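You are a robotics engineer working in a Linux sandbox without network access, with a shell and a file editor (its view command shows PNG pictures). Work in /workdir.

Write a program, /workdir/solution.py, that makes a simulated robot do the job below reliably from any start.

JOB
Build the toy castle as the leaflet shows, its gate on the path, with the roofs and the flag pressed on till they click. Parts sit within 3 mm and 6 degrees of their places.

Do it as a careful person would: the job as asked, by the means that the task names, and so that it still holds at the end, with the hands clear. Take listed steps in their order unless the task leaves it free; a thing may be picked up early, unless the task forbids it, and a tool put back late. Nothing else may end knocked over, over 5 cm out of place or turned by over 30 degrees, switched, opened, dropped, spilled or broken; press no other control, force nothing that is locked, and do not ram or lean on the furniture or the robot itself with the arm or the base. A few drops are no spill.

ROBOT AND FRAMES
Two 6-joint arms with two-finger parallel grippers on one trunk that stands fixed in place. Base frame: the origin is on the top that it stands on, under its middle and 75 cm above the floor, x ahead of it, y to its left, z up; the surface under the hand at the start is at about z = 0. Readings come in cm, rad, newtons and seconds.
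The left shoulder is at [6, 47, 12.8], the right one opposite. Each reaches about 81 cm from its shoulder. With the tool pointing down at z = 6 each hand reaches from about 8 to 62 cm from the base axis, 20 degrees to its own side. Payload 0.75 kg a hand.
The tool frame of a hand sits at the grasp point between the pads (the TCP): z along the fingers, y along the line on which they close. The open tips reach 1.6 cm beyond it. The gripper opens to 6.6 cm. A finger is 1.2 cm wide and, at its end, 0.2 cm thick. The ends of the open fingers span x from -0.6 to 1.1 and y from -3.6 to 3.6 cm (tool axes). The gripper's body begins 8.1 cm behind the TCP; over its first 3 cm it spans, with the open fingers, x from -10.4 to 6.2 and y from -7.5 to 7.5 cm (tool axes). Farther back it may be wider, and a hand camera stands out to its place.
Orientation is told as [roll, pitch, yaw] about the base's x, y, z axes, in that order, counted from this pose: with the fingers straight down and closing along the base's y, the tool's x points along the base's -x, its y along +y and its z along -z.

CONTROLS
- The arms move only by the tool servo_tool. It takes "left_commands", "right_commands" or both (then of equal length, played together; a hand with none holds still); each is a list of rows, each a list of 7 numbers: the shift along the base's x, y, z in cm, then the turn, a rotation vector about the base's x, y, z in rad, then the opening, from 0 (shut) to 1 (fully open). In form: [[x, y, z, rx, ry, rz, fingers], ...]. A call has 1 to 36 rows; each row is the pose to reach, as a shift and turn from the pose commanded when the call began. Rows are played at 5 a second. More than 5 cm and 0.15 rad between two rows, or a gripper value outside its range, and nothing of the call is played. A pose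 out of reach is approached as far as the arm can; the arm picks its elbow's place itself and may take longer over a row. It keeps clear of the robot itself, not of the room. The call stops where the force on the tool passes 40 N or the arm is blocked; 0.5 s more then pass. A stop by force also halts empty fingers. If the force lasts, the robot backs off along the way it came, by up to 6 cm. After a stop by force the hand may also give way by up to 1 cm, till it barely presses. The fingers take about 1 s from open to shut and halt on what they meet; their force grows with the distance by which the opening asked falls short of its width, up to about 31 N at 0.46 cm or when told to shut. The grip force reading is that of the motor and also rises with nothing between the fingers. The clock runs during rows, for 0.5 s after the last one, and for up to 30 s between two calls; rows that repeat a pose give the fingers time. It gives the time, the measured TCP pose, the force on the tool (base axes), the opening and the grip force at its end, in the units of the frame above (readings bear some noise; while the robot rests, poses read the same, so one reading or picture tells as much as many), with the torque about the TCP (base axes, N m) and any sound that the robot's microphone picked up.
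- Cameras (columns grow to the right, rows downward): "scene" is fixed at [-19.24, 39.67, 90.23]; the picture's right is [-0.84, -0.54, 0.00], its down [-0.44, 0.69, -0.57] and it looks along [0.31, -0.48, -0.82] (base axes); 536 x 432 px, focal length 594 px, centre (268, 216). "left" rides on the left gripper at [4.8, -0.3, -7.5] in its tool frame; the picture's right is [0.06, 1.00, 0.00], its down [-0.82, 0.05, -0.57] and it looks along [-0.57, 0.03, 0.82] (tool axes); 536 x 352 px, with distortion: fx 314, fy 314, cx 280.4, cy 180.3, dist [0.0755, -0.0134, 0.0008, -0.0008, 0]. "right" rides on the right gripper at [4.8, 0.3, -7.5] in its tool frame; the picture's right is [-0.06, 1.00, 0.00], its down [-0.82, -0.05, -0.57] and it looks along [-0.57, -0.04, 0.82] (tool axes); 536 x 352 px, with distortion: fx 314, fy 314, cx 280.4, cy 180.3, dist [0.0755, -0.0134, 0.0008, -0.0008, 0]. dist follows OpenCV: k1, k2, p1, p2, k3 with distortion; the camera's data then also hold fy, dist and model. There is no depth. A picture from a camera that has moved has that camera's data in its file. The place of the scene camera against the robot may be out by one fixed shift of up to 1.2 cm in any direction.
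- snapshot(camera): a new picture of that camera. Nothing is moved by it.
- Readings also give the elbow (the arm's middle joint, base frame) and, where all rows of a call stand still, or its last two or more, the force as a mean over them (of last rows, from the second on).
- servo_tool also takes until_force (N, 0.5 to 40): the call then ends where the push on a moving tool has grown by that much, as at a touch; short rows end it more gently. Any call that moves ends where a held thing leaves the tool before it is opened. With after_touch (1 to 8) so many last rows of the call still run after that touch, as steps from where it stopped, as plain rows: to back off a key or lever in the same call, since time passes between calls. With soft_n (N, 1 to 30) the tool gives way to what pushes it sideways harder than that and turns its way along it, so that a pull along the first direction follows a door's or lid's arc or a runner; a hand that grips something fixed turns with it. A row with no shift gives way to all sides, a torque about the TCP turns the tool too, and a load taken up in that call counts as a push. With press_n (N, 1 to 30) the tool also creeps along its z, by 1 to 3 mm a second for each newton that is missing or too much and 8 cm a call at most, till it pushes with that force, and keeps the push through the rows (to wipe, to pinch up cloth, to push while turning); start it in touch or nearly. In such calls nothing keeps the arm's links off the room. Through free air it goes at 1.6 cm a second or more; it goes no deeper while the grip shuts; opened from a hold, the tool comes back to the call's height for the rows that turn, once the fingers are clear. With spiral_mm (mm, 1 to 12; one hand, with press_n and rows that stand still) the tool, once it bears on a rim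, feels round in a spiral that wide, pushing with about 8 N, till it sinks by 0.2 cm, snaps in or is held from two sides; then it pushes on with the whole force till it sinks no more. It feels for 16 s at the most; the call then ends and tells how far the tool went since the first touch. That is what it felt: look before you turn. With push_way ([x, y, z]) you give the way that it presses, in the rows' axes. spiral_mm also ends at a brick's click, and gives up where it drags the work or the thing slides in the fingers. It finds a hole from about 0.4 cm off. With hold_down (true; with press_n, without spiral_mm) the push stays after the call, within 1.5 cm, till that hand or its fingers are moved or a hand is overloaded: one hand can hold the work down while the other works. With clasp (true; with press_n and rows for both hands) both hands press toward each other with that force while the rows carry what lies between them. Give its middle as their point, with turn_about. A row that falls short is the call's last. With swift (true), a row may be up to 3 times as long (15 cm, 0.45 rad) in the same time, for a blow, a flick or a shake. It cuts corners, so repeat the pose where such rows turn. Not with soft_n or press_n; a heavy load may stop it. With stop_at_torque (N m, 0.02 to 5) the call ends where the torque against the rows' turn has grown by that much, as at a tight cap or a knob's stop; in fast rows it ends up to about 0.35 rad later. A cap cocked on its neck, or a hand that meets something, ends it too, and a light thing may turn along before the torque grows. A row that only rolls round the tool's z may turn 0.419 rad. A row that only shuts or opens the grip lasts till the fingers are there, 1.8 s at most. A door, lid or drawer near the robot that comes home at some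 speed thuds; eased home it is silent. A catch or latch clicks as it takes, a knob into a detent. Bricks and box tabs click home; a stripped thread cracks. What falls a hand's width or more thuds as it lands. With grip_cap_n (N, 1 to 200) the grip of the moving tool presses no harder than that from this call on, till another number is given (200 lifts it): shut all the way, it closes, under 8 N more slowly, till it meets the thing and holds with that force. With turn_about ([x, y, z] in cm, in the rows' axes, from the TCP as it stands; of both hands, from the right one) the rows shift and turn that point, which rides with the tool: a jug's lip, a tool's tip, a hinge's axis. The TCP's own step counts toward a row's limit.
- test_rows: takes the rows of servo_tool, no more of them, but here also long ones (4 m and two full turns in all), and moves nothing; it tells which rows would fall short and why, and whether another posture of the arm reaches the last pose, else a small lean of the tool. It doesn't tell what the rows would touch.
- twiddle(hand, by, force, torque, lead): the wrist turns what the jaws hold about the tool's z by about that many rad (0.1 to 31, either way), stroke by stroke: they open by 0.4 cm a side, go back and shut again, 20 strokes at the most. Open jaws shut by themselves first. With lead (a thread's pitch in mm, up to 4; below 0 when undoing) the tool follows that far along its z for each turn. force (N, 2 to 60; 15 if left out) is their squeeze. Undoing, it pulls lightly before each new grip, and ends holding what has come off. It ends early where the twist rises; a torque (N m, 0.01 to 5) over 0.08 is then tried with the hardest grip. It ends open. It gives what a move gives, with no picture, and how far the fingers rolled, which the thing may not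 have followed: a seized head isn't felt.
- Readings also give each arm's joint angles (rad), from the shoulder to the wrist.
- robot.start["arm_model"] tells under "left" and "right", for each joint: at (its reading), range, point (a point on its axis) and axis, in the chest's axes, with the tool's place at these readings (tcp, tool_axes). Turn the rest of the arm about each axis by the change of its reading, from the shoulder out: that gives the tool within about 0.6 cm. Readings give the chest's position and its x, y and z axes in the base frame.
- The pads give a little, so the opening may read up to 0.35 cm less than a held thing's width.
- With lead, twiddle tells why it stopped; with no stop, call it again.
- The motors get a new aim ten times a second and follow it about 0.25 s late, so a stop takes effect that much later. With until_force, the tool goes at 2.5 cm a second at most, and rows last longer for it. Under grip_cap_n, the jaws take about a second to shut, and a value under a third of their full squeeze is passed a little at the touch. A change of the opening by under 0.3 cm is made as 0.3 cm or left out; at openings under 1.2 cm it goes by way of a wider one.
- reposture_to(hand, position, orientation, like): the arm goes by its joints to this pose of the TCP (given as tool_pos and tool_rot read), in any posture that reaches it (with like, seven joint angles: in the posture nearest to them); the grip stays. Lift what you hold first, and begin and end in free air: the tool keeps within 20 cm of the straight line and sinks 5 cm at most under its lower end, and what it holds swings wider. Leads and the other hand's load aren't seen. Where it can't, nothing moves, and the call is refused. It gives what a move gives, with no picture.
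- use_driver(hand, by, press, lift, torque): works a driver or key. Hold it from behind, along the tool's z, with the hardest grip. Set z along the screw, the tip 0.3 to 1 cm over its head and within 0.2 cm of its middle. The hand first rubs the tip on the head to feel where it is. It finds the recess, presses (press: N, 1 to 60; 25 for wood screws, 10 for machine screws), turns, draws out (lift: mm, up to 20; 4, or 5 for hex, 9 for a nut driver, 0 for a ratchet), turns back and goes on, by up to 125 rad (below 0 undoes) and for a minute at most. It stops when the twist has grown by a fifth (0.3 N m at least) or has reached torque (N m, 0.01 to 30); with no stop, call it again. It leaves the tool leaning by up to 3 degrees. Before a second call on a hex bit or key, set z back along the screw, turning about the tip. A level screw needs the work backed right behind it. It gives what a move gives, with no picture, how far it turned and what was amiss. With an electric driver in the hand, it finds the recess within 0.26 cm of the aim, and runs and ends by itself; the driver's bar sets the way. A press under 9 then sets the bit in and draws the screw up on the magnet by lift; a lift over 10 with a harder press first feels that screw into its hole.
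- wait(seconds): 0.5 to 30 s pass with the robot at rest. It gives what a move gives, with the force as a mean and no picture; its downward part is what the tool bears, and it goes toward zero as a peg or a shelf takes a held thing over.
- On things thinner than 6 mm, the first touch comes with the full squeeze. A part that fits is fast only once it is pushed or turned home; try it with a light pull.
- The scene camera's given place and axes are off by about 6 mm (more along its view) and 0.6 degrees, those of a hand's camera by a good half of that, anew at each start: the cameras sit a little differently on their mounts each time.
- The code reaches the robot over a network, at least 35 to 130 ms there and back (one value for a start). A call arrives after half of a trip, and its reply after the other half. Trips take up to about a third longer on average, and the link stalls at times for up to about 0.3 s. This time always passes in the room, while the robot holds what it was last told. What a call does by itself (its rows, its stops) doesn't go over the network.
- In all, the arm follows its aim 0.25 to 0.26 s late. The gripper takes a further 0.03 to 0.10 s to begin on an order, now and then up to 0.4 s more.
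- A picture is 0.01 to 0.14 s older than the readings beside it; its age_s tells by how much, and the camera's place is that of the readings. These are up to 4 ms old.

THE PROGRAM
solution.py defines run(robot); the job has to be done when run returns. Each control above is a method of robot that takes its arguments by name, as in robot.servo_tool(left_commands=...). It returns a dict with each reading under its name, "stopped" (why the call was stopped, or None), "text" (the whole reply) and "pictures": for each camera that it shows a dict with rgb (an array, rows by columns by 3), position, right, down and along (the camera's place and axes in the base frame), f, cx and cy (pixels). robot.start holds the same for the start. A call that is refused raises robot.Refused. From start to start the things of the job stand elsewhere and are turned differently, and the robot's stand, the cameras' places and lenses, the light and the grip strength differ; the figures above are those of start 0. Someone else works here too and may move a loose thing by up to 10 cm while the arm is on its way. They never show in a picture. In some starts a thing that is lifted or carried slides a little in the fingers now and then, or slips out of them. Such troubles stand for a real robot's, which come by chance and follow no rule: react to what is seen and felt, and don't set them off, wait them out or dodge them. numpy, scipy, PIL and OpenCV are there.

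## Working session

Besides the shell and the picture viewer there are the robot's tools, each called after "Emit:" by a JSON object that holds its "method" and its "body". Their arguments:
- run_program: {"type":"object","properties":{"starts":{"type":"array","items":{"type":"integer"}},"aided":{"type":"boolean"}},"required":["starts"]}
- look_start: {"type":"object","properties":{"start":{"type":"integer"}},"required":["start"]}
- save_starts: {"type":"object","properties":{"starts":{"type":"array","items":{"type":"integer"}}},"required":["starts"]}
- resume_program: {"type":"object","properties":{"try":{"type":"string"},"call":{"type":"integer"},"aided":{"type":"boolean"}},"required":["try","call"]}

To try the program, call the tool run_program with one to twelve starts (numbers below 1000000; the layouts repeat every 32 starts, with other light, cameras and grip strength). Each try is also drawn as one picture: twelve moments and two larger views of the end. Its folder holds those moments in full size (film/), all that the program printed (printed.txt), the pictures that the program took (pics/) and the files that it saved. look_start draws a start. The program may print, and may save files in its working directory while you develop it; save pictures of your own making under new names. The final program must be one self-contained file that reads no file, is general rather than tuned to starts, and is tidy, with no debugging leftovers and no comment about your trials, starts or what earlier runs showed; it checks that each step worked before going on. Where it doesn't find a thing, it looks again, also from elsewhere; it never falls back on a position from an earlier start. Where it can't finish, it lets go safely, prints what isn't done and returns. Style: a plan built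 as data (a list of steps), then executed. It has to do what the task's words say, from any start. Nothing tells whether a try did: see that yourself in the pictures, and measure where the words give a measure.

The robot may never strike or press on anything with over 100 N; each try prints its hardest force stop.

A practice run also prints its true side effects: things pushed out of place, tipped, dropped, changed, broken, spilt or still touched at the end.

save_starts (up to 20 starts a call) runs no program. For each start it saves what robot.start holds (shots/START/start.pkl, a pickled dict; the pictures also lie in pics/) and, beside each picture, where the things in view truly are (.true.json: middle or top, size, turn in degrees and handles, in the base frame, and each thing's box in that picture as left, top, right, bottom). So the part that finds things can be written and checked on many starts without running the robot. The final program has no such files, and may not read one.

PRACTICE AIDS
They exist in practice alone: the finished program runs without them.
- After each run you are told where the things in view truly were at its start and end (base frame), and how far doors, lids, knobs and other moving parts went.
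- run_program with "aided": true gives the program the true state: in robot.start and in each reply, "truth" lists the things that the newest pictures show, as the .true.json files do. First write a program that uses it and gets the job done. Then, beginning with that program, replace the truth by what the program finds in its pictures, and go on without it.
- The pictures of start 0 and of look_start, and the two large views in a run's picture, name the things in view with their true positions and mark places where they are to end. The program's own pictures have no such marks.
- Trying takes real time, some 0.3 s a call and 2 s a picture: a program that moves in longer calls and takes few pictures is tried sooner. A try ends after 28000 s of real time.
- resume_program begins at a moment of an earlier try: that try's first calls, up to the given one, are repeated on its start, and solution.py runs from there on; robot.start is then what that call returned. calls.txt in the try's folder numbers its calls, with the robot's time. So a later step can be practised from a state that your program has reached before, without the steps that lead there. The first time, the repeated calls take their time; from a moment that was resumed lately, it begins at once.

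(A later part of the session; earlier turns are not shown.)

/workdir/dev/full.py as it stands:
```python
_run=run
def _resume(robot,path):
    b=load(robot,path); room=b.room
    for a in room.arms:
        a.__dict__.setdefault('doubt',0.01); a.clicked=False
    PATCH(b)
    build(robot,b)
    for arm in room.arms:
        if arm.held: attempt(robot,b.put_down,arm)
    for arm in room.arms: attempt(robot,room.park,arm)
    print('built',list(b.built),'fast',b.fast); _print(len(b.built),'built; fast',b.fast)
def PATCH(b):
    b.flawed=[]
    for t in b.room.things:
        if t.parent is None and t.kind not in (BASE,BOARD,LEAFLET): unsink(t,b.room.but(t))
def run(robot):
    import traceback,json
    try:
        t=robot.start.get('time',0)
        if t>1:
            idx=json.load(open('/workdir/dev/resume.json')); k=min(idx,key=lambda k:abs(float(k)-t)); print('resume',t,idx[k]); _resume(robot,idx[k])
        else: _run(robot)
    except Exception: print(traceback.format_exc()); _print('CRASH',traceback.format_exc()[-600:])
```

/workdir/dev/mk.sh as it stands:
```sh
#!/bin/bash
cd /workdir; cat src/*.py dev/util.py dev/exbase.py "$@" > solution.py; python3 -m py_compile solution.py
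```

```bash
cd /workdir; cat src/60_room.py src/65_parts.py src/70_plan.py
```

```text
# ---------------------------------------------------------------- moving about the room

TABLE = Solid([box(-80, 120, -120, 120, -50, 0)])
POLE = Solid([np.vstack([ring(5.5, 0, 12), ring(5.5, 100, 12) - (15, 0, 0)])])
MARGIN = 2.0
LEVERS = np.array([45.0, 45.0, 35.0, 20.0, 22.0, 9.0])
GAZE = np.array([-0.42, 0.0, 0.907])


def backed(tools, by):
    return tools @ pose((0, 0, -by))


def tilted(yaw, lean=0.0, toward=0.0):
    """The tool pointing down, turned by yaw, its wrist then leant toward that bearing."""
    return pose(turn=lean * np.array([-np.sin(toward), np.cos(toward), 0])) @ placed(yaw=yaw) @ spin("y", PI)


class Room:
    """The arms and the things, and ways between them."""

    def __init__(self, robot):
        self.robot = robot
        self.arms = [Arm(robot, side) for side in ("left", "right")]
        self.things, self.unseen = [], []
        self.random = np.random.default_rng(0)
        self.bound(59.0, -57.0, 54.0)

    def bound(self, far, right, left):
        """Sets the table's edges. Walls stand at the far and the right one, and another table at the left."""
        self.edges = (far, right, left)
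        self.walls = [(Solid([corners]), np.eye(4)) for corners in (
            box(far, 200, -200, 200, -50, 200), box(-200, 200, -200, right, -50, 200), box(-200, 200, left + 16, 200, -50, 200))]

    def floor(self, step):
        """A grid of points over the table."""
        far, right, left = self.edges
        return np.stack(np.broadcast_arrays(np.arange(far - 80, far, step)[:, None], np.arange(right, left, step), 0.0), axis=-1)

    def usable_floor(self, points):
        """Tells for points of the table whether a part may lie there and be reached."""
        far, right, left = self.edges
        x, y = points[..., 0], points[..., 1]
        shoulder = np.min([np.linalg.norm(points[..., :2] - arm.chain.root[:2, 3], axis=-1) for arm in self.arms], axis=0)
        return ((11.5 < shoulder) & (shoulder < 66) & (np.hypot(x, y) > 6) & (max(far - 78, -8) < x) & (x < far - 2)
                & (right + 2 < y) & (y < left - 1.5))

    def all_of(self, kind):
        return [thing for thing in self.things if thing.kind is kind]

    def but(self, thing):
        return [other for other in self.things if other is not thing]

    def forget(self, thing):
        """Strikes a thing, and what rides on it, off the list of those whose places are known."""
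        self.things = [other for other in self.things if thing not in other.lineage()]

    def other(self, arm):
        return self.arms[arm is self.arms[0]]

    def obstacles(self, arm, but=(), alone=False):
        """What this arm must not touch; alone, the other arm is taken to have made way."""
        things = [t for t in self.things if t is not arm.held and t not in but]
        others = self.other(arm).solids()
        return ([(TABLE, np.eye(4)), (POLE, np.eye(4))] + arm.solids()[:1] + others[:1 if alone else None]
                + [(t.shape.bulk, t.pose) for t in things] + self.walls + self.unseen)

    def clear(self, arm, q, obstacles, enough=MARGIN, widths=None):
        """How far the arm is from the obstacles at each of these joint angles.

        It is taken as it is now, with what it holds, or else bare with its fingers at these widths.
        """
        _, _, wrists, _, tools = arm.chain.links(q + arm.offsets)
        movers = hand_clouds(tools, arm.width if widths is None else widths) + [(FOREARM_CLOUD, wrists)]
        if arm.held and widths is None:
            movers.append((arm.held.shape.cloud, tools @ arm.held.local))
        return clearance(movers, obstacles, enough)

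    def usable(self, arm, poses, obstacles, margin=MARGIN):
        """The joint angles for these poses of the tool, and which of them are in reach and free."""
        q = arm.joints(poses)
        good = arm.chain.room(q) > 0.03
        if good.any():
            good[good] = self.clear(arm, q[good], obstacles, margin) >= margin
        return q, good

    def route(self, arm, goal):
        """Joint angles that lead freely to the goal, or None."""
        obstacles = self.obstacles(arm)
        ends = np.array([arm.q, goal])
        tips = arm.tool(ends)[:, :3, 3]
        at_ends = self.clear(arm, ends, obstacles) - 0.15
        least_room = min(0.0, arm.chain.room(ends).min() - 0.01)

        def free(a, b):
            q = np.linspace(a, b, 2 + int(np.abs(a - b) @ LEVERS / 2.5))
            if arm.chain.room(q).min() < least_room:
                return False
            away = np.linalg.norm(arm.tool(q)[:, None, :3, 3] - tips, axis=2)
            need = np.minimum(MARGIN, (at_ends + 0.2 * away).min(axis=1))
            return (self.clear(arm, q, obstacles) >= need).all()

        if free(*ends):
            return [goal]
        raised = [end + up * np.array([0, -1, fold, 0, 0.5, 0]) for end in ends
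                  for up, fold in ((0.12, 0), (0.3, 0.3), (0.55, 0.5), (0.8, 0.9))]
        mixed = ends[0] + self.random.uniform(-0.1, 1.1, (60, 6)) * (ends[1] - ends[0])
        mixed += self.random.normal((0, -0.4, 0.15, 0, 0, 0), (0.15, 0.3, 0.3, 0.2, 0.3, 0.3), (60, 6))
        drawn = arm.joints(np.array([shifted(backed(T, back), up * Z) for T in arm.tool(ends)
                                     for back, up in ((0, 4), (0, 9), (4, 0), (9, 0))]))
        stops = np.vstack([raised, drawn, mixed])
        stops[:, 4] = np.clip(stops[:, 4], 0.3, 2.0)
        stops = stops[arm.chain.room(stops) > 0]
        stops = np.vstack([ends, stops[self.clear(arm, stops, obstacles) >= MARGIN]])
        lengths = np.linalg.norm((stops[:, None] - stops) * LEVERS, axis=2) + 3
        lengths[0, 1] = lengths[1, 0] = np.inf
        checked = set()
        for _ in range(300):
            distance, before = dijkstra(lengths, indices=0, return_predecessors=True)
            if not np.isfinite(distance[1]):
                break
            way = [1]
            while way[0] != 0:
                way.insert(0, before[way[0]])
            for i, j in zip(way, way[1:]):
                if (i, j) not in checked and not free(stops[i], stops[j]):
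                    lengths[i, j] = lengths[j, i] = np.inf
                    break
                checked.add((i, j))
            else:
                return list(stops[way[1:]])
        return None

    def travel(self, arm, goal):
        """Takes the arm to these joint angles; the other arm makes way if it has to."""
        other = self.other(arm)
        if arm.chain.room(goal) < -0.04:
            raise Trouble(f"a pose is out of the {arm.side} arm's reach")
        path = self.route(arm, goal) if self.clear(arm, goal[None], other.solids())[0] >= MARGIN else None
        if path is None:
            if not other.held:
                self.park(other)
            path = self.route(arm, goal)
        if path is None:
            raise Trouble(f"no free way for the {arm.side} arm")
        arm.expect(arm.follow(path))
        arm.learn_aim(goal)

    def park(self, arm):
        """Folds the arm up at its own side."""
        goal = np.array([0.15 * arm.chain.inward, -0.55, 1.75, 0, 1.6, 0])
        if np.abs(arm.q - goal).max() > 0.1:
            path = self.route(arm, goal)
            if path is None or not arm.follow(path):
                raise Trouble(f"the {arm.side} arm cannot make way")

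    def rise(self, arm, low):
        """Takes the hand up till it is clear of these low obstacles."""
        if self.clear(arm, arm.q[None], low)[0] < MARGIN:
            poses = np.array([shifted(backed(arm.hand.pose, back), up * Z) for up in range(3, 19, 3) for back in (0, 4)])
            q, good = self.usable(arm, poses, self.obstacles(arm) + low)
            self.travel(arm, q[good][0]) if good.any() else self.park(arm)

    def look(self, arm):
        return arm.look(self.other(arm).solids() + [(POLE, np.eye(4))])

    def gazes(self, arm, points, near, far, most_lean, count):
        """Poses of the tool, drawn by lot, from which the camera has one of these points in plain view."""
        poses = []
        for point in self.random.choice(np.reshape(points, (-1, 3)), count):
            yaw, lean, toward, distance = self.random.uniform((-PI, 0, -PI, near), (PI, most_lean, PI, far))
            T = tilted(yaw, lean, toward)
            poses.append(shifted(T, point - apply(T, arm.eye[:3, 3] + distance * GAZE)))
        return np.array(poses)

    def best_gazes(self, arm, poses, things, loose, wanted, count=40):
        """Joint angles for some of these poses; first those from which a look at the things leaves the least doubt.

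        loose holds the weights with which nodes are known so far; the rows of wanted tell how
        what is to be measured changes when they move.
        """
        q, good = self.usable(arm, poses, self.obstacles(arm), MARGIN + 0.7)
        valid, screens = arm.lens.past_fingers(arm.eye, arm.width), self.other(arm).solids()
        ranked = []
        for k in np.flatnonzero(good)[:count]:
            sight = Sight(arm, Node(poses[k]), valid, screens)
            weight = block_diag(*loose.values(), trust(0.15, 0.006))
            for thing in things:
                which = sight.visible(thing.shape, thing.pose, solids_of(self.things, thing))
                points, _, normals, _ = sight.edges(thing.shape, thing.pose, which)
                rows = sight.slopes(thing, points, normals, [*loose, sight.hand]) if len(which) else weight[:0]
                weight = weight + rows.T @ rows / 2
            doubt = np.sqrt(np.trace(wanted @ np.linalg.inv(weight)[:-6, :-6] @ wanted.T)) * (1 + np.abs(q[k] - arm.q).max() / 12)
            ranked.append((doubt, k))
        return [q[k] for _, k in sorted(ranked)]

    def widest_gaze(self, points, wishes, near, far, arms=None):
        """The arm and the joint angles from which the most is seen of these points, or None."""
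        best = (0.0, None)
        for arm in (arm for arm in arms or self.arms if not arm.held):
            other = self.other(arm)
            poses = self.gazes(arm, self.random.choice(points, 100, p=wishes / wishes.sum()), near, far, 0.7, 500)
            q, good = self.usable(arm, poses, self.obstacles(arm, alone=not other.held), MARGIN + 0.5)
            valid = arm.lens.past_fingers(arm.eye, arm.width)
            screens = [(t.shape.bulk, t.pose) for t in self.things] + [(POLE, np.eye(4))] + other.solids()[:None if other.held else 1]
            for k in np.flatnonzero(good & (np.abs(q[:, 3]) < 1.3))[:40]:
                sight = Sight(arm, Node(poses[k]), valid, arm.solids(q[k])[:2])
                gain = wishes @ sight.coverage(points, screens, 1.2 * far) / (1 + np.abs(q[k] - arm.q).max() / 15)
                best = max(best, (gain, (arm, q[k])), key=lambda entry: entry[0])
        return best[1]

    def telling_postures(self, arm, point, near, far, count):
        """Postures that look at a point in ways that tell the most about the arm's errors, in a short order."""
        poses = self.gazes(arm, point, near, far, 0.75, 500)
        q, good = self.usable(arm, poses, self.obstacles(arm, alone=True), 3.5)
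        q = q[good & (poses[:, 2, :3] @ GAZE < -0.7) & (np.abs(q[:, 3]) < 1.2)]
        effects = [np.hstack([arm.chain.jacobian(one), adjoint(arm.eye)]) for one in q]
        gains = np.array([effect.T @ STANCE @ effect for effect in effects])
        known, chosen = np.diag(1 / np.square(JOINT_SPREAD + EYE_SPREAD)), []
        for _ in range(min(count, len(q))):
            best = int(np.argmax(np.linalg.slogdet(known + gains)[1]))
            known, gains[best] = known + gains[best], 0
            chosen.append(q[best])
        order = [arm.q]
        while chosen:
            order.append(chosen.pop(int(np.argmin([np.abs(one - order[-1]).max() for one in chosen]))))
        return order[1:]


# ---------------------------------------------------------------- kinds of parts and their grips

TIP = 1.6


@dataclass
class Pinch:
    """Two opposite spots of a part; depths tell how far the fingertips may reach past them."""
    point: tuple
    axis: np.ndarray
    width: float
    cost: float = 0.0
    depths: tuple = (0.8,)


class Grips:
    """The poses of the tool, in a part's frame, in which the fingers hold it.

    Only the narrow grips are squaring: they turn the part square to fingers that close on it askew.
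    """

    def __init__(self, shape, pinches):
        rows = []
        for pinch in pinches:
            down = -Z if abs(pinch.axis[2]) < 0.9 else Y
            for angle, flip, depth in itertools.product(np.arange(0, 360, 15) * DEG, (-1, 1), pinch.depths):
                y, z = flip * pinch.axis, pose(turn=angle * pinch.axis)[:3, :3] @ down
                tool = frame(pinch.point, cross(y, z), y, z) @ pose((-PAD[0], 0, depth - TIP))
                rows.append((tool, pinch.width, pinch.cost + pinch.depths[0] - depth, PAD + (TIP - depth) * Z))
        tools, widths, costs, spots = map(np.array, zip(*rows))
        free = np.all([clearance(hand_clouds(backed(tools, by), widths + more), [(shape.bulk, np.eye(4))], 0.1) > 0.03
                       for by, more in ((0, 0.7), (0.8, 1.4), (1.8, 1.4), (3.0, 1.4))], axis=0)
        self.tools, self.widths, self.costs, self.spots = tools[free], widths[free], costs[free], spots[free]
        self.squaring = self.widths < 2.4

    def span(self, which, askew=0.0):
        """How far the fingers are opened for these grips when the hand stands so much askew."""
        return np.minimum(self.widths[which] + 1.7 + 3.5 * askew, WIDEST)


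def turns(count):
    return [placed(yaw=2 * PI * k / count) for k in range(count)]


class Kind:
    """A kind of thing.

    It is the same in each of its twin turns about z, and looks nearly the same in alike turns, or
    when turned over. It can rest with each of downs pointing down. The fingers hold it while they
    stand askew by up to play; if it is round, it may roll between them.
    """

    def __init__(self, name, shape, twins=1, alike=1, over=False, downs=(-Z,), pinches=(), play=0.8, rolls=False):
        self.name, self.shape, self.downs, self.pinches, self.play, self.rolls = name, shape, downs, pinches, play, rolls
        self.twins = turns(twins)
        flip = turned_about(np.eye(4), shape.solid.high[2] / 2 * Z, PI * X)
        self.alike = [T @ F for F in [np.eye(4), flip][:1 + over] for T in turns(alike)]

    @cached_property
    def grips(self):
        return Grips(self.shape, self.pinches)

    @cached_property
    def rests(self):
        """For each way of resting, the poses that look different, with the middle over the origin."""
        rests = []
        for down in self.downs:
            T = pose(turn=unit(cross(down, -Z) + 1e-9 * X) * np.arccos(-unit(down)[2]))
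            T = shifted(T, -np.r_[apply(T, self.shape.solid.middle)[:2], apply(T, self.shape.solid.corners)[:, 2].min()])
            count = sum(abs((T @ A @ B @ inv(T))[2, 2] - 1) < 1e-6 for A in self.alike for B in self.twins)
            rests.append([turn @ T for turn in turns(30)[:30 // count]])
        return rests


def tower_kind(name, height, windows):
    return Kind(name, tower_shape(height, windows), alike=6, over=True, downs=(-Z, Y), play=0.4, pinches=[
        Pinch((0, 0, z), axis, width, cost + more + 0.3 * (abs(axis[1]) < 0.9))
        for start, width, more in ((PI / 6, 4.4, 0.0), (0.0, 5.05, 2.0))
        for axis in ring(1, 0, 6, start)[:3] for z, cost in ((height - 1.6, 0.0), (2.2, 1.0))])


def roof_kind(name, shape):
    return Kind(name, shape, twins=6, downs=(-Z, unit((0, 4.0, 2.5))), play=0.4, pinches=[
        Pinch(aside * cross(axis, Z) + height * Z, axis, 5.2, 2 * abs(aside), depths) for axis in ring(1, 0, 6, PI / 6)[:3]
        for aside, height, depths in ((0, 0.5, (0.3, 0.1)), (-0.9, 0.65, (0.1,)), (0.9, 0.65, (0.1,)))])


BASE, BOARD = Kind("base", base_shape(), alike=3), Kind("board", board_shape(), alike=2)
LEAFLET = Kind("leaflet", leaflet_shape())
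TALL_TOWER, SHORT_TOWER = tower_kind("tall tower", 10.4, [4.3, 7.35]), tower_kind("short tower", 7.8, [4.3])
WALL = Kind("wall", wall_shape(), twins=2, over=True, downs=(Y, -Z), pinches=[
    *(Pinch((x, 0, 3.7), Y, 0.6, 0.15 * abs(x)) for x in (-3.8, -1.7, 0, 1.7, 3.8)),
    *(Pinch((x, 0, 2.65), Z, 5.3, 0.5, (0.8, 0.15)) for x in (-3.4, 0, 3.4))])
GATE = Kind("gate", gate_shape(), twins=2, downs=(-Z, Y, Z), pinches=[
    *(Pinch((x, 0, 4.8), Y, 1.6, 0.15 * abs(x)) for x in (-1.7, 0, 1.7)),
    *(Pinch((x, 0, 3.5), Y, 0.6, 1.0, (0.5,)) for x in (-4.0, 4.0)),
    *(Pinch((x, 0, 2.9), Z, 5.8, 0.5, (0.6,)) for x in (-1.9, 1.9)),
    Pinch((0, 0, 4.8), Z, 2.0, 1.5, (0.6,))])
PORTCULLIS = Kind("portcullis", portcullis_shape(), twins=2, over=True, downs=(Y,), pinches=[
    *(Pinch((0, 0, z), Y, 0.3, cost, (0.6,)) for z, cost in ((6.6, 0.0), (3.6, 1.0))),
    *(Pinch((0, 0, z), X, 3.4, 1.0, (0.6, 0.05)) for z in (6.6, 2.5))])
DARK_ROOF = roof_kind("dark roof", roof_shape("dark", top=4.9, crown=0.09))
RED_ROOF = roof_kind("red roof", roof_shape("red", top=4.2, crown=0.56, pin=0.21))
FLAG = Kind("flag", flag_shape(), downs=((0.08, 1, 0.05), (0.08, -1, 0.05), -Z), rolls=True, pinches=[
    *(Pinch((0, 0, 0.6), axis, 1.3, 0.2, (0.5, 0.3)) for axis in (X, Y)),
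    *(Pinch((0, 0, 2.2), axis, 0.48, 0.0, (0.5, 0.25)) for axis in (X, Y)),
    Pinch((0, 0, 4.4), Y, 0.48, 1.0, (0.5,))])
SLOTS = {WALL: [placed(-3.9, y, 0.9) for y in (-5.0, 0.0, 5.0)], PORTCULLIS: [placed(6.5, 4.0, 0.9)]}


# ---------------------------------------------------------------- the leaflet's steps

@dataclass(eq=False)
class Step:
    """One part to be set in.

    Steps under one number of the leaflet may be taken in any order.
    place is its pose on the base. Each guide names an earlier part that takes it in, the spot of
    the new part that enters there, and how far over its place the new part then is.
    """
    number: int
    name: str
    kind: Kind
    place: np.ndarray
    guides: list
    clicks: bool = False
    slides: bool = False


def socket(bearing, height=0.5):
    """A pose over a socket of the base, facing its middle."""
    return placed(yaw=bearing * DEG) @ placed(13 / np.sqrt(3), 0, height, PI)


def side(bearing, height=1.33):
    """A pose between two sockets, its x running anticlockwise."""
    return placed(yaw=bearing * DEG) @ placed(6.5 / np.sqrt(3), 0, height, PI / 2)


def around(name, height):
    return [(name, (x, 0, 0), height) for x in (-1.5, 1.5)]


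def between(first, second, heights):
    return [(first, (-4.6, 0, 0), heights[0]), (second, (4.6, 0, 0), heights[1])]


PLAN = [
    Step(2, "tall tower", TALL_TOWER, socket(90), around("base", 0.83)),
    Step(2, "left tower", SHORT_TOWER, socket(210), around("base", 0.83)),
    Step(2, "right tower", SHORT_TOWER, socket(330), around("base", 0.83)),
    Step(3, "left wall", WALL, side(150), between("tall tower", "left tower", (9.57, 6.97)), slides=True),
    Step(3, "right wall", WALL, side(30), between("right tower", "tall tower", (6.97, 9.57)), slides=True),
    Step(4, "gate", GATE, side(270), between("left tower", "right tower", (6.97, 6.97)), slides=True),
    Step(5, "portcullis", PORTCULLIS, side(270), around("gate", 5.8), slides=True),
    Step(6, "left roof", DARK_ROOF, socket(210, 7.7), around("left tower", 0.6), clicks=True),
    Step(6, "right roof", DARK_ROOF, socket(330, 7.7), around("right tower", 0.6), clicks=True),
    Step(6, "red roof", RED_ROOF, socket(90, 10.3), around("tall tower", 0.6), clicks=True),
    Step(7, "flag", FLAG, socket(90, 14.5), [("red roof", (0, 0, 0), 0.7)], clicks=True),
]
```

```bash
cd /workdir; cat src/75_choice.py src/40_arm.py
```

```text
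# ---------------------------------------------------------------- choosing hands and grips

SKEWS = sorted((abs(yaw) / 10 + abs(tilt) / 6.5, yaw * DEG, tilt * DEG)
               for yaw in (0, -11, 11, -22, 22, -40, 40) for tilt in (0, -8, 8, -16, 16, -25, 25))
HANDOVER_COST = 3.0
BACK = 4.5


def ease(room, arm, stages, widths, obstacles):
    """What it costs to take the bare hand through these stages of poses; infinite where it cannot go."""
    stages = np.array(stages)
    q = arm.joints(stages)
    spare = arm.chain.room(q).min(axis=0)
    good = (spare > 0.025) & (stages[0, :, 2, 2] < -0.1) & (np.ptp(q, axis=0).max(axis=1) < 1.2)
    free = np.where(good, 0.6, -1.0)
    for one in q:
        if good.any():
            free[good] = np.minimum(free[good], room.clear(arm, one[good], obstacles, 0.6, widths[good]))
            good = free > 0.03
    lean = np.arccos(np.clip(-stages[0, :, 2, 2], -1, 1))
    cramped = 4 * np.maximum(0.2 - spare, 0) + 3 * np.maximum(1.0 - q[..., 2].min(axis=0), 0)
    return np.where(good, lean ** 2 + cramped + 1.5 * (0.6 - free), np.inf)


def picks(room, arm, part, skews=SKEWS):
    """For each grip, what it costs to pick the part up so, and the tool's pose in the part's frame.

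    Where the hand cannot stand square to a free part it stands askew.
    """
    grips, obstacles = part.kind.grips, room.obstacles(arm, [part], alone=True)
    costs, chosen = np.full(len(grips.tools), np.inf), grips.tools.copy()
    up = part.pose[2, :3]
    for extra, yaw, tilt in skews if part.parent is None else skews[:1]:
        which = np.flatnonzero(costs > extra + grips.costs + 1)
        if extra > costs.min() + 5 or abs(yaw) > part.kind.play or not len(which):
            continue
        tools = grips.tools[which]
        spots = tools[:, :3, 3] + (tools[:, :3, :3] @ grips.spots[which, :, None])[..., 0]
        askew = np.tile(np.eye(4), (len(which), 1, 1))
        askew[:, :3, :3] = Rotation.from_rotvec(yaw * up + tilt * unit(cross(tools[:, :3, 1], up))).as_matrix()
        tools = shifted(askew @ shifted(tools, -spots), spots)
        there, spans = part.pose @ tools, grips.span(which, np.hypot(yaw, tilt))
        cost = extra + grips.costs[which] + 3 * (extra > 0) * ~grips.squaring[which] + ease(
            room, arm, [there, backed(there, BACK / 2), backed(there, BACK), shifted(there, 3 * Z)], spans, obstacles)
        better = cost < costs[which]
        if better.any():
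            better[better] = clearance(hand_clouds(tools[better], spans[better]), [(part.shape.bulk, np.eye(4))], 0.3) > 0.25
        costs[which[better]], chosen[which[better]] = cost[better], tools[better]
    return costs, chosen


def puts(room, arm, part, step, seat, tools, widths):
    """For each of these grips, what it costs to set the part in so, in which turn, and how high it is let go."""
    obstacles = room.obstacles(arm, [part], alone=True)
    top = max(height for _, _, height in step.guides) + 1.5
    costs, ways = np.full(len(tools), np.inf), [None] * len(tools)
    for short, twin in itertools.product((0.0, 1.2, 2.5, 4.0) if step.slides else (0.0,), part.kind.twins):
        which = np.flatnonzero(costs > 1.5 * short + 1)
        there = shifted(seat @ twin, short * Z) @ tools[which]
        stages = [there, backed(there, BACK / 2), backed(there, BACK)]
        stages += [shifted(there, (top - short) * share * Z) for share in (0.3, 0.6, 1.0)]
        cost = 1.5 * short + (short > 0) + 2 * ease(room, arm, stages, np.minimum(widths[which] + 1.2, WIDEST), obstacles)
        for k in np.flatnonzero(cost < costs[which]):
            costs[which[k]], ways[which[k]] = cost[k], (twin, short)
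    return costs, ways


def hands_apart(grip, width, grips, which):
    """How far a second hand at these grips stays from one that holds the part, as the one comes and the other goes."""
    tools, apart = grips.tools[which], np.zeros(len(which))
    good = tools[:, :3, 2] @ grip[:3, 2] < 0.7
    apart[good] = 1.0
    for coming, going in ((0, 0), (2, 0), (BACK, 0), (0, 2), (0, BACK)):
        if good.any():
            giver = [(solid, backed(grip, going) @ T) for solid, T in gripper(min(width + 1.2, WIDEST))]
            giver += [(solid, grip @ T) for solid, T in gripper(width)[:2]]
            movers = hand_clouds(backed(tools[good], coming), grips.span(which[good]) - 0.5)
            apart[good] = np.minimum(apart[good], clearance(movers, giver, 1.0))
            good = apart > 0.3
    return apart


def meeting(room, giver, grip, other_grip, part):
    """A pose of the part in the air at which both hands have their grips, or None."""
    taker, count = room.other(giver), 6000
    poses = np.tile(np.eye(4), (count, 1, 1))
    poses[:, :3, :3] = Rotation.from_quat(room.random.normal(size=(count, 4))).as_matrix()
    poses[:, :3, 3] = room.random.uniform((16, -22, 12), (40, 22, 28), (count, 3))
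    costs, joints = 0.03 * poses[:, 2, 3], []
    for arm, tool, back in ((giver, grip, BACK), (taker, other_grip, 2 * BACK)):
        q = arm.joints(np.array([poses @ tool, poses @ backed(tool, back)]))
        spare = np.where(np.ptp(q, axis=0).max(axis=1) < 1.0, arm.chain.room(q).min(axis=0), -1.0)
        costs += np.where(spare > 0.06, 4 * np.maximum(0.3 - spare, 0) + 0.3 * np.abs(q[0, :, 3]), np.inf)
        joints.append(q)
    costs += 0.05 * np.maximum(16 - np.linalg.norm(poses[:, :2, 3] - room.base.pose[:2, 3], axis=1), 0)
    around_them = room.obstacles(giver, [part], alone=True)
    for k in np.argsort(costs)[:min(25, np.isfinite(costs).sum())]:
        links = giver.solids(joints[0][0, k])[:3]
        if (clearance([(part.shape.cloud, poses[k:k + 1])], around_them, 3.0)[0] >= 3.0
                and room.clear(giver, joints[0][:, k], around_them, 3.0, WIDEST).min() >= 3.0
                and room.clear(taker, joints[1][:, k], around_them + links, 3.0, WIDEST).min() >= 3.0):
            return poses[k]
    return None


def handover(room, giver, part, grip, width, wanted):
    """The cheapest way to pass the part on: its cost, the other hand's grip and where they meet.

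    wanted tells what each grip of the other hand is going to cost from then on.
    """
    grips, which = part.kind.grips, np.flatnonzero(np.isfinite(wanted))
    apart = hands_apart(grip, width, grips, which)
    costs = np.where(apart > 0.3, HANDOVER_COST + wanted[which] + 2 * (1 - apart), np.inf)
    for k in np.argsort(costs)[:min(6, np.isfinite(costs).sum())]:
        T = meeting(room, giver, grip, grips.tools[which[k]], part)
        if T is not None:
            return costs[k], which[k], T
    return np.inf, None, None


def resting_places(room, arm, part):
    """Poses on free spots of the table in which the hand can leave the part that it holds, with their costs."""
    kind, obstacles, count = part.kind, room.obstacles(arm, alone=True), 6000
    points = room.floor(2.0)
    points = room.random.choice(points[room.usable_floor(points) & (np.hypot(points[..., 0] - 28, points[..., 1] / 2) < 22)], count)
    rests = [(way, some[0] @ A @ B) for way, some in enumerate(kind.rests) for A in kind.alike for B in kind.twins
             if abs(apply(some[0] @ A @ B, kind.shape.solid.corners)[:, 2].min()) < 0.05 and (way or A[2, 2] > 0)]
    drawn = room.random.integers(len(rests), size=count)
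    poses = shifted(spin("z", room.random.uniform(-PI, PI, count)) @ np.array([T for _, T in rests])[drawn], points)
    tools = poses @ inv(part.local)
    which = np.flatnonzero((arm.chain.room(arm.joints(tools)) > 0.1) & (tools[:, 2, 2] < -0.1))
    if len(which):
        which = which[clearance([(kind.shape.cloud, poses[which])], obstacles[1:], 3.5) >= 3.5][:300]
    if not len(which):
        return []
    stages = [shifted(tools[which], 0.3 * Z), backed(tools[which], BACK), shifted(tools[which], 3 * Z)]
    costs = 2 * ease(room, arm, stages, np.full(len(which), min(arm.width + 1.3, WIDEST)), obstacles)
    costs += 2.0 * np.array([way for way, _ in rests])[drawn[which]] + 0.04 * np.abs(points[which, 1])
    return [(costs[k], poses[which[k]]) for k in np.argsort(costs)[:np.isfinite(costs).sum()]]


class Choice:
    """Knows for one part which grips of which hand lead to its seat, at once or by way of the other hand."""

    def __init__(self, room, part, step, seat):
        self.room, self.part, self.grips = room, part, part.kind.grips
        self.direct = {arm: self.grips.costs + puts(room, arm, part, step, seat, self.grips.tools, self.grips.widths)[0]
                       for arm in room.arms}

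    @cached_property
    def roundabout(self):
        """What each grip costs if the part is passed on once more from it."""
        everyone, costs = np.arange(len(self.grips.tools)), {}
        for arm in self.room.arms:
            then = self.direct[self.room.other(arm)]
            costs[arm] = np.full(len(everyone), np.inf)
            for k in np.argsort(then)[:min(5, np.isfinite(then).sum())]:
                apart = hands_apart(self.grips.tools[k], self.grips.widths[k], self.grips, everyone)
                cost = then[k] + HANDOVER_COST + self.grips.costs + 2 * (1 - apart)
                costs[arm] = np.minimum(costs[arm], np.where(apart > 0.5, cost, np.inf))
        return costs

    def pass_on(self, arm, grip, width, twice):
        wanted = self.roundabout if twice else self.direct
        return handover(self.room, arm, self.part, grip, width, wanted[self.room.other(arm)])

    def outlook(self, T):
        """Roughly what it would cost to take the part to its seat if it rested at this pose."""
        trial, things = Thing(self.part.kind, T), self.room.things
        self.room.things = self.room.but(self.part)
        costs = [picks(self.room, arm, trial, SKEWS[:1])[0] + np.minimum(self.direct[arm], self.roundabout[arm]) for arm in self.room.arms]
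        self.room.things = things
        return np.min(costs)

    def pick(self, shunned=()):
        """The best start: its cost, the arm, the grip's number and the tool's pose in the part's frame."""
        starts, best = [], (np.inf, None, None, None)
        for arm in self.room.arms:
            costs, tools = picks(self.room, arm, self.part)
            starts += [(costs[k] + 1.5 * shunned.count((arm, k)), arm, k, tools[k]) for k in np.flatnonzero(np.isfinite(costs))]
        starts.sort(key=lambda start: start[0])
        for cost, arm, k, tool in starts:
            best = min(best, (cost + self.direct[arm][k], arm, k, tool), key=lambda start: start[0])
        for twice in (False, True):
            if starts and starts[0][0] + (1 + twice) * (HANDOVER_COST + 0.5) < best[0]:
                likely = [] if twice else sorted(starts, key=lambda start: start[0] + self.roundabout[start[1]][start[2]])
                for cost, arm, k, tool in likely[:8] + starts[:8]:
                    if cost + (1 + twice) * (HANDOVER_COST + 0.5) < best[0]:
                        cost += self.pass_on(arm, self.grips.tools[k], self.grips.widths[k], twice)[0]
                        best = min(best, (cost, arm, k, tool), key=lambda start: start[0])
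        if best[0] == np.inf and starts and any(np.isfinite(costs).any() for costs in self.direct.values()):
            return (starts[0][0] + 10 * HANDOVER_COST, *starts[0][1:])
        return best


# ---------------------------------------------------------------- an arm

TOOL_DOWN = np.diag([-1.0, 1.0, -1.0])
WIDEST = 6.6


class Trouble(Exception):
    """A step did not go as planned."""


class Arm:
    """Moves one arm and knows where its hand truly is."""

    def __init__(self, robot, side):
        self.robot, self.side = robot, side
        self.chain = Chain(robot.start, side)
        self.offsets = np.zeros(6)
        self.opening, self.held, self.white = 1.0, None, None
        self.clicked, self.free_push, self.halt, self.held_width = False, None, None, 0.0
        self.note(robot.start)
        self.mount = inv(self.chain.tool(self.q)) @ camera_pose(robot.start["pictures"][side])
        self.eye, self.lens = self.mount, Lens(robot.start["pictures"][side])
        self.aim, self.doubt = self.idle_aim(), 0.01

    # -- where it is

    def note(self, reply):
        """Takes in the readings of a reply."""
        self.reply = reply
        self.width = reply[f"{self.side}_width"]
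        self.clicked = self.clicked or any(sound in str(reply.get("heard")) for sound in ("snap", "click"))
        if extra(reply): print("   reply", self.side, reply["time"], extra(reply))  #DEV
        turn = Rotation.from_euler("xyz", reply[f"{self.side}_tool_rot"]).as_matrix() @ TOOL_DOWN
        read = frame(reply[f"{self.side}_tool_pos"], *turn.T)
        q = np.delete(reply[f"{self.side}_joint angles"], 2) * self.chain.signs
        weights = np.array([0.1] * 3 + [1.0] * 3)
        rows = np.vstack([self.chain.jacobian(q) * weights[:, None], np.eye(6)])
        off = np.r_[twist(inv(self.chain.tool(q)) @ read) * weights, np.zeros(6)]
        self.stand(q + np.linalg.lstsq(rows, off, rcond=None)[0])

    def stand(self, q):
        self.q, self.hand = q, Node(self.tool(q))
        if self.held:
            self.held.parent = self.hand

    def tool(self, q):
        return self.chain.tool(q + self.offsets)

    def joints(self, T):
        return self.chain.joints(T) - self.offsets

    def solids(self, q=None):
        """The arm's solids with their poses, as it stands or at these joint angles."""
        shoulder, elbow, wrist, _, tool = self.chain.links((self.q if q is None else q) + self.offsets)
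        return [(TURRET, shoulder), (UPPER_ARM, elbow), (FOREARM, wrist)] + [
            (solid, tool @ T) for solid, T in gripper(self.width)]

    def softness(self):
        """How readily the tool yields to a push from below, against what it does at half reach."""
        lever = np.linalg.norm(self.hand.pose[:2, 3] - self.chain.root[:2, 3])
        return np.clip(lever / 45, 0.55, 1.1) ** 2

    def push(self):
        """The upward force on the tool that would explain the shoulder's torque, friction included."""
        shoulder = self.chain.links(self.q)[0]
        lever = self.chain.tool(self.q)[:3, 3] - shoulder[:3, 3]
        torque = cross(lever, self.reply[f"{self.side}_wrist_force"]) + 100 * np.array(self.reply[f"{self.side}_moment"])
        return torque @ shoulder[:3, 1] / (cross(lever, Z) @ shoulder[:3, 1])

    # -- moving

    def lag(self, q, way):
        """How far the command has to lead each joint against weight and friction when it goes that way."""
        shoulder, elbow, wrist, _, tool = self.chain.links(q)
        weight = apply(tool, (-1, 0, -11))
        lever = [cross(weight - T[:3, 3], (0, 0, -1)) @ T[:3, axis] for T, axis in (
            (shoulder, 2), (shoulder, 1), (elbow, 1), (wrist, 2), (wrist, 1), (tool, 2))]
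        friction = np.array([3.2, 8 + 0.2 * abs(lever[1]), 7.5, 2.0, 2.5, 3.3])
        return (friction * way - np.array([0, 0.52, 0.12, 1.0, 0.4, 0]) * lever) / 1000

    def idle_aim(self):
        """The aim at which the arm stays where it is and presses on nothing."""
        return self.chain.tool(self.q + self.lag(self.q, 0))

    def send(self, aims):
        """Plays these commanded poses; tells whether all of them were played."""
        aims = [T for A, B in zip([self.aim, *aims], aims) for T in toward(A, B, 4.9, 0.148)]
        for first in range(0, len(aims), 36):
            part = aims[first:first + 36]
            rows = [[*(T[:3, 3] - self.aim[:3, 3]), *rotvec(T[:3, :3] @ self.aim[:3, :3].T), self.opening]
                    for T in part]
            self.note(self.robot.servo_tool(**{f"{self.side}_commands": np.round(rows, 5).tolist()}))
            self.aim = part[-1]
            self.halt = self.reply["stopped"] or next((key for key in self.reply if "out of reach" in key), None)
            if self.halt:
                self.aim, self.doubt = self.idle_aim(), 1.0
                return False
        return True

    def learn_aim(self, goal):
        """Corrects what is believed about the robot's aim by where a move through free air has ended."""
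        gain = self.doubt / (self.doubt + 0.1)
        self.aim = shifted(self.aim, gain * (self.chain.tool(self.q) - self.chain.tool(goal))[:3, 3])
        self.doubt = (1 - gain) * self.doubt + 0.001

    def expect(self, done):
        if not done:
            raise Trouble(f"the {self.side} arm was stopped: {self.halt}")

    def follow(self, path, stride=4.0):
        """Goes through these joint angles, by at most so many cm a row."""
        aims, at, last, self.free_push = [], self.q, self.chain.joints(self.aim), None
        if not np.abs(last - at).max() < 0.3:
            last = at
        for q in path:
            ahead = q + self.lag(q, np.clip((q - at) / 0.0015, -1, 1))
            for count in itertools.count(1):
                poses = self.chain.tool(np.linspace(last, ahead, count + 1))
                if (np.max([gap(A, B) for A, B in zip(poses, poses[1:])], axis=0) < (stride, 0.14)).all():
                    break
            aims, at, last = aims + list(poses[1:]), q, ahead
        return self.send(aims + aims[-1:])

    def slide(self, T, stride=1.5):
        """Goes straight to a pose."""
        path = self.joints(np.array(toward(self.hand.pose, T, 2.0, 0.1)))
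        if self.chain.room(path).min() < -0.04:
            raise Trouble("the way is out of reach")
        self.expect(self.follow(path, stride))

    def steer(self, T, point, step, way=-Z, askew=0.011):
        """Moves the aim a step that way, and sideways by as much as this point of the tool is beside its path.

        The path leads to its place at the pose T. The tool is turned only if it stands more askew than told.
        """
        here = self.hand.pose
        turn = rotvec(T[:3, :3] @ here[:3, :3].T)
        aim = pose(turn=0.7 * np.clip(turn, -0.05, 0.05) * (np.linalg.norm(turn) > askew)) @ self.aim
        off = apply(T, point) - apply(here, point)
        off = np.clip(off - (off @ way) * way, -0.5, 0.5) + step * way
        self.expect(self.send([shifted(aim, apply(self.aim, point) + off - apply(aim, point))]))

    def short_of(self, T, point, way=-Z):
        """How far this point of the tool still has to go that way to its place at the pose, and how far aside it is."""
        off = apply(T, point) - apply(self.hand.pose, point)
        return off @ way, np.linalg.norm(off - (off @ way) * way)

    def advance(self, T, point, stride, way=-Z, within=np.inf, firm=8.0):
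        """Goes step by step that way to a pose while this point of the tool is kept on its path.

        It lingers while the point is farther aside than within. It tells whether it got there;
        it ends early where the hand has stopped and pushes so firmly.
        """
        behind, lingered, soft = 0.0, 0, self.softness() if way[2] < -0.7 else 1.0
        for _ in range(150):
            left, aside = self.short_of(T, point, way)
            pressing = behind > soft * (1.3 + firm / 15) or (
                behind > 0.35 * soft and self.push() > max(self.free_push or 0, 3) + firm)
            lingered = lingered + 1 if aside > within and lingered < 3 and (behind < 0.3 or pressing or left < 0.06) else 0
            if (left < 0.06 or pressing) and not lingered or self.clicked:
                break
            step = min(stride * min(0.3 + soft, 1), max(0.6 * left, 0.1 * soft + behind / 3)) + min(behind / 4, 0.1 * soft)
            step = 0.02 * soft if lingered else min(step, 0.3 * soft) if behind > 0.6 * soft else step
            self.steer(T, point, step, way, 0.025 if within < 0.15 else 0.011)
            gone = left - self.short_of(T, point, way)[0]
            behind = max(0.0, behind + step - gone)
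            if gone > 0.06 and self.push() < (np.inf if self.free_push is None else self.free_push + 3):
                self.free_push = max(self.push(), self.free_push or 0)
            TRACE(self, T, point, behind)  #DEV
        return left < 0.06

    def press(self, point, most=30.0):
        """Presses straight down, step by step harder, until there is a click or the hand gives way."""
        start = self.hand.pose
        for _ in range(25):
            lifted, aside = self.short_of(start, point)
            if self.clicked or self.push() > most or -lifted > 0.5 or aside > 0.45:
                break
            self.steer(start, point, 0.19 * self.softness(), askew=0.06)
            PRESS(self, start, point)  #DEV
        return self.clicked

    def lost_hold(self):
        return self.held is not None and self.width < max(0.5 * self.held_width, self.held_width - 1.0)

    def jaws(self, width):
        self.opening = float(np.clip(width / WIDEST, 0, 1))
        self.send([self.aim] * 3)

    def look(self, screens):
        """A new picture of the hand's camera."""
        picture = self.robot.snapshot(camera=self.side)["pictures"][self.side]
        q = self.chain.joints(camera_pose(picture) @ inv(self.mount))
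        if np.abs(q - self.q).max() < 0.05:
            self.stand(q)
        return View(picture, self, screens + self.solids()[:2])
```

```bash
cd /workdir; dev/mk.sh dev/full.py; cat dev/exbase.py | head -70; cat dev/lg.sh; cat dev/rs.py; free -m; df -h . | tail -1
```

```text
NM={'castle base':BASE,'short tower':SHORT_TOWER,'tall tower':TALL_TOWER,'castle wall':WALL,'gate wall':GATE,'portcullis':PORTCULLIS,'tower roof':DARK_ROOF,'slotted board':BOARD,'toy flag':FLAG,'leaflet':LEAFLET}
def from_truth(room,truth):
    for t in truth:
        if t['name'] not in NM: continue
        T=truth_pose(t); k=NM[t['name']]
        if k in(FLAG,GATE) and t['tilt']>60:
            T=placed(*t['centre'],t['yaw']*DEG)@pose(turn=(PI/2,0,0))@pose(-k.shape.solid.middle); T[2,3]=.64 if k is FLAG else .8
        room.things.append(Thing(k,T))
    room.base=[t for t in room.things if t.kind is BASE][0]
def truth_of(st):
    import glob,json; out=[]
    for f in glob.glob(f'/workdir/shots/{st}/pics/*.true.json'):
        for t in json.load(open(f))['things']:
            if not any(t['name']==u['name'] and t['centre']==u['centre'] for u in out): out.append(t)
    return out
def _mod():
    import types; m=types.ModuleType('<run_path>'); m.__dict__.update(globals()); sys.modules['<run_path>']=m
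KEYS={'arm_model','head pan, tilt','stopped','text','time','chest position','chest axes','pictures','truth','stops so far'}|{s+k for s in('left','right') for k in('_tool_pos','_tool_rot','_wrist_force','_moment','_width','_grasp_force','_joint angles','_elbow')}
def extra(r): return {k:v for k,v in r.items() if k not in KEYS and k!='stops so far' and 'mean force' not in k and 'allow' not in k and v is not None} or ''
def TRACE(a,T,point,behind):
    off=apply(a.hand.pose,point)-apply(T,point); print(f'      {off[0]*10:5.1f} {off[1]*10:5.1f} z{off[2]*10:6.1f} b{behind*10:4.1f} P{a.push():5.1f}/{a.free_push or 0:4.1f}',(rotvec(a.hand.pose[:3,:3]@T[:3,:3].T)*1000).round(0))
IMS=[]
def SHOW(tag,views,things,room,*more):
    print(f'   [{len(IMS)}] t{max(a.reply["time"] for a in room.arms):.0f}',tag,*more)
    for v in views:
        im=draw(v,things,3,things[:1],400,room.things,40 if tag=='watch' else 15); cv2.putText(im,f'{len(IMS)} {tag} {v.arm.side}',(3,14),0,.5,(0,255,255),1)
        cv2.imwrite(f'im{len(IMS):03d}.jpg',im); IMS.append(0)
def NOTE(F,point,f):
    t=f.thing; print(f'  note {point[:2].round(0)} {f.merit:.2f} lead {f.lead:.0f}',t and t.kind.name,t and six(t.pose),'views',len(F.views))
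KN={k.name:k for k in list(NM.values())+[RED_ROOF]}
class P(pickle.Pickler):
    def persistent_id(self,o):
        if isinstance(o,Kind): return ('k',o.name)
        if isinstance(o,Shape): return ('s',[k.name for k in KN.values() if k.shape is o][0])
        if o is self.robot: return ('r',0)
class U(pickle.Unpickler):
    def persistent_load(self,p): return KN[p[1]] if p[0]=='k' else KN[p[1]].shape if p[0]=='s' else self.robot
    def find_class(self,m,n): return globals()[n] if m in('<run_path>','__main__') else super().find_class(m,n)
def save(b,name,robot=None):
    _mod(); p=P(open(name,'wb')); p.robot=robot or b.room.robot; p.dump(b)
View.__getstate__=lambda s:{k:v for k,v in s.__dict__.items() if k in('arm','hand','valid','screens','lens','camera','q','rgb','truth','tag','time')}
View.__setstate__=lambda s,d:s.__dict__.update(d,tints={})
def load(robot,name):
    u=U(open(name,'rb')); u.robot=robot; return u.load()

NKEEP=[0]
def KEEP(b):
    room=b.room; print('SAVED',NKEEP[0],'t',max(a.reply['time'] for a in room.arms),'cpu',round(time.process_time()),'things',len(room.things))
    keep=b.finder.views; b.finder.views=[]; save(b,f's{NKEEP[0]}.pkl'); b.finder.views=keep; NKEEP[0]+=1
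def PRESS(a,T,point):
    off=apply(a.hand.pose,point)-apply(T,point); R=a.chain.tool(a.q)[:3,:3]
    w=np.r_[R.T@a.reply[a.side+'_wrist_force'],100*R.T@np.array(a.reply[a.side+'_moment'])]
    print(f'    p {off[0]*10:5.1f} {off[1]*10:5.1f} z{off[2]*10:5.1f} P{a.push():5.1f} w{a.width}',np.round(a.reply[a.side+'_wrist_force']),(rotvec(a.hand.pose[:3,:3]@T[:3,:3].T)*1000).round(0))
#!/bin/bash
# lg.sh RUN START FROM_REGEX [N]
grep -v "^      \|sighting\|reply.*{'stops so far': '[^']*'}" runs/$1_start$2/log.txt | awk "/$3/{p=1} p" | sed 's/  */ /g; s/np.float64//g; s/the commanded pose is now the measured one//' | cut -c1-${5:-170} | head -${4:-80}
import sys,re,json,os
f='/workdir/dev/resume.json'; idx=json.load(open(f)) if os.path.exists(f) else {}
for spec in sys.argv[1:]:
    run,st,n=spec.split('/'); d=f'/workdir/runs/{run}_start{st}'
    t=float(re.search(rf'SAVED {n} t (\S+)',open(d+'/log.txt').read())[1])
    calls=[l.split() for l in open(d+'/calls.txt')]
    c=min((l for l in calls if l[-1]!='snapshot'),key=lambda l:abs(float(l[1])-t))
    idx[str(t)]=f'{d}/s{n}.pkl'; print(f'{run}_start{st}',c,t)
json.dump(idx,open(f,'w'))
               total        used        free      shared  buff/cache   available
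Mem:            3984         368        3547          13         306        3616
Swap:              0           0           0
/dev/vda        252G  4.8G   77G   6% /
```

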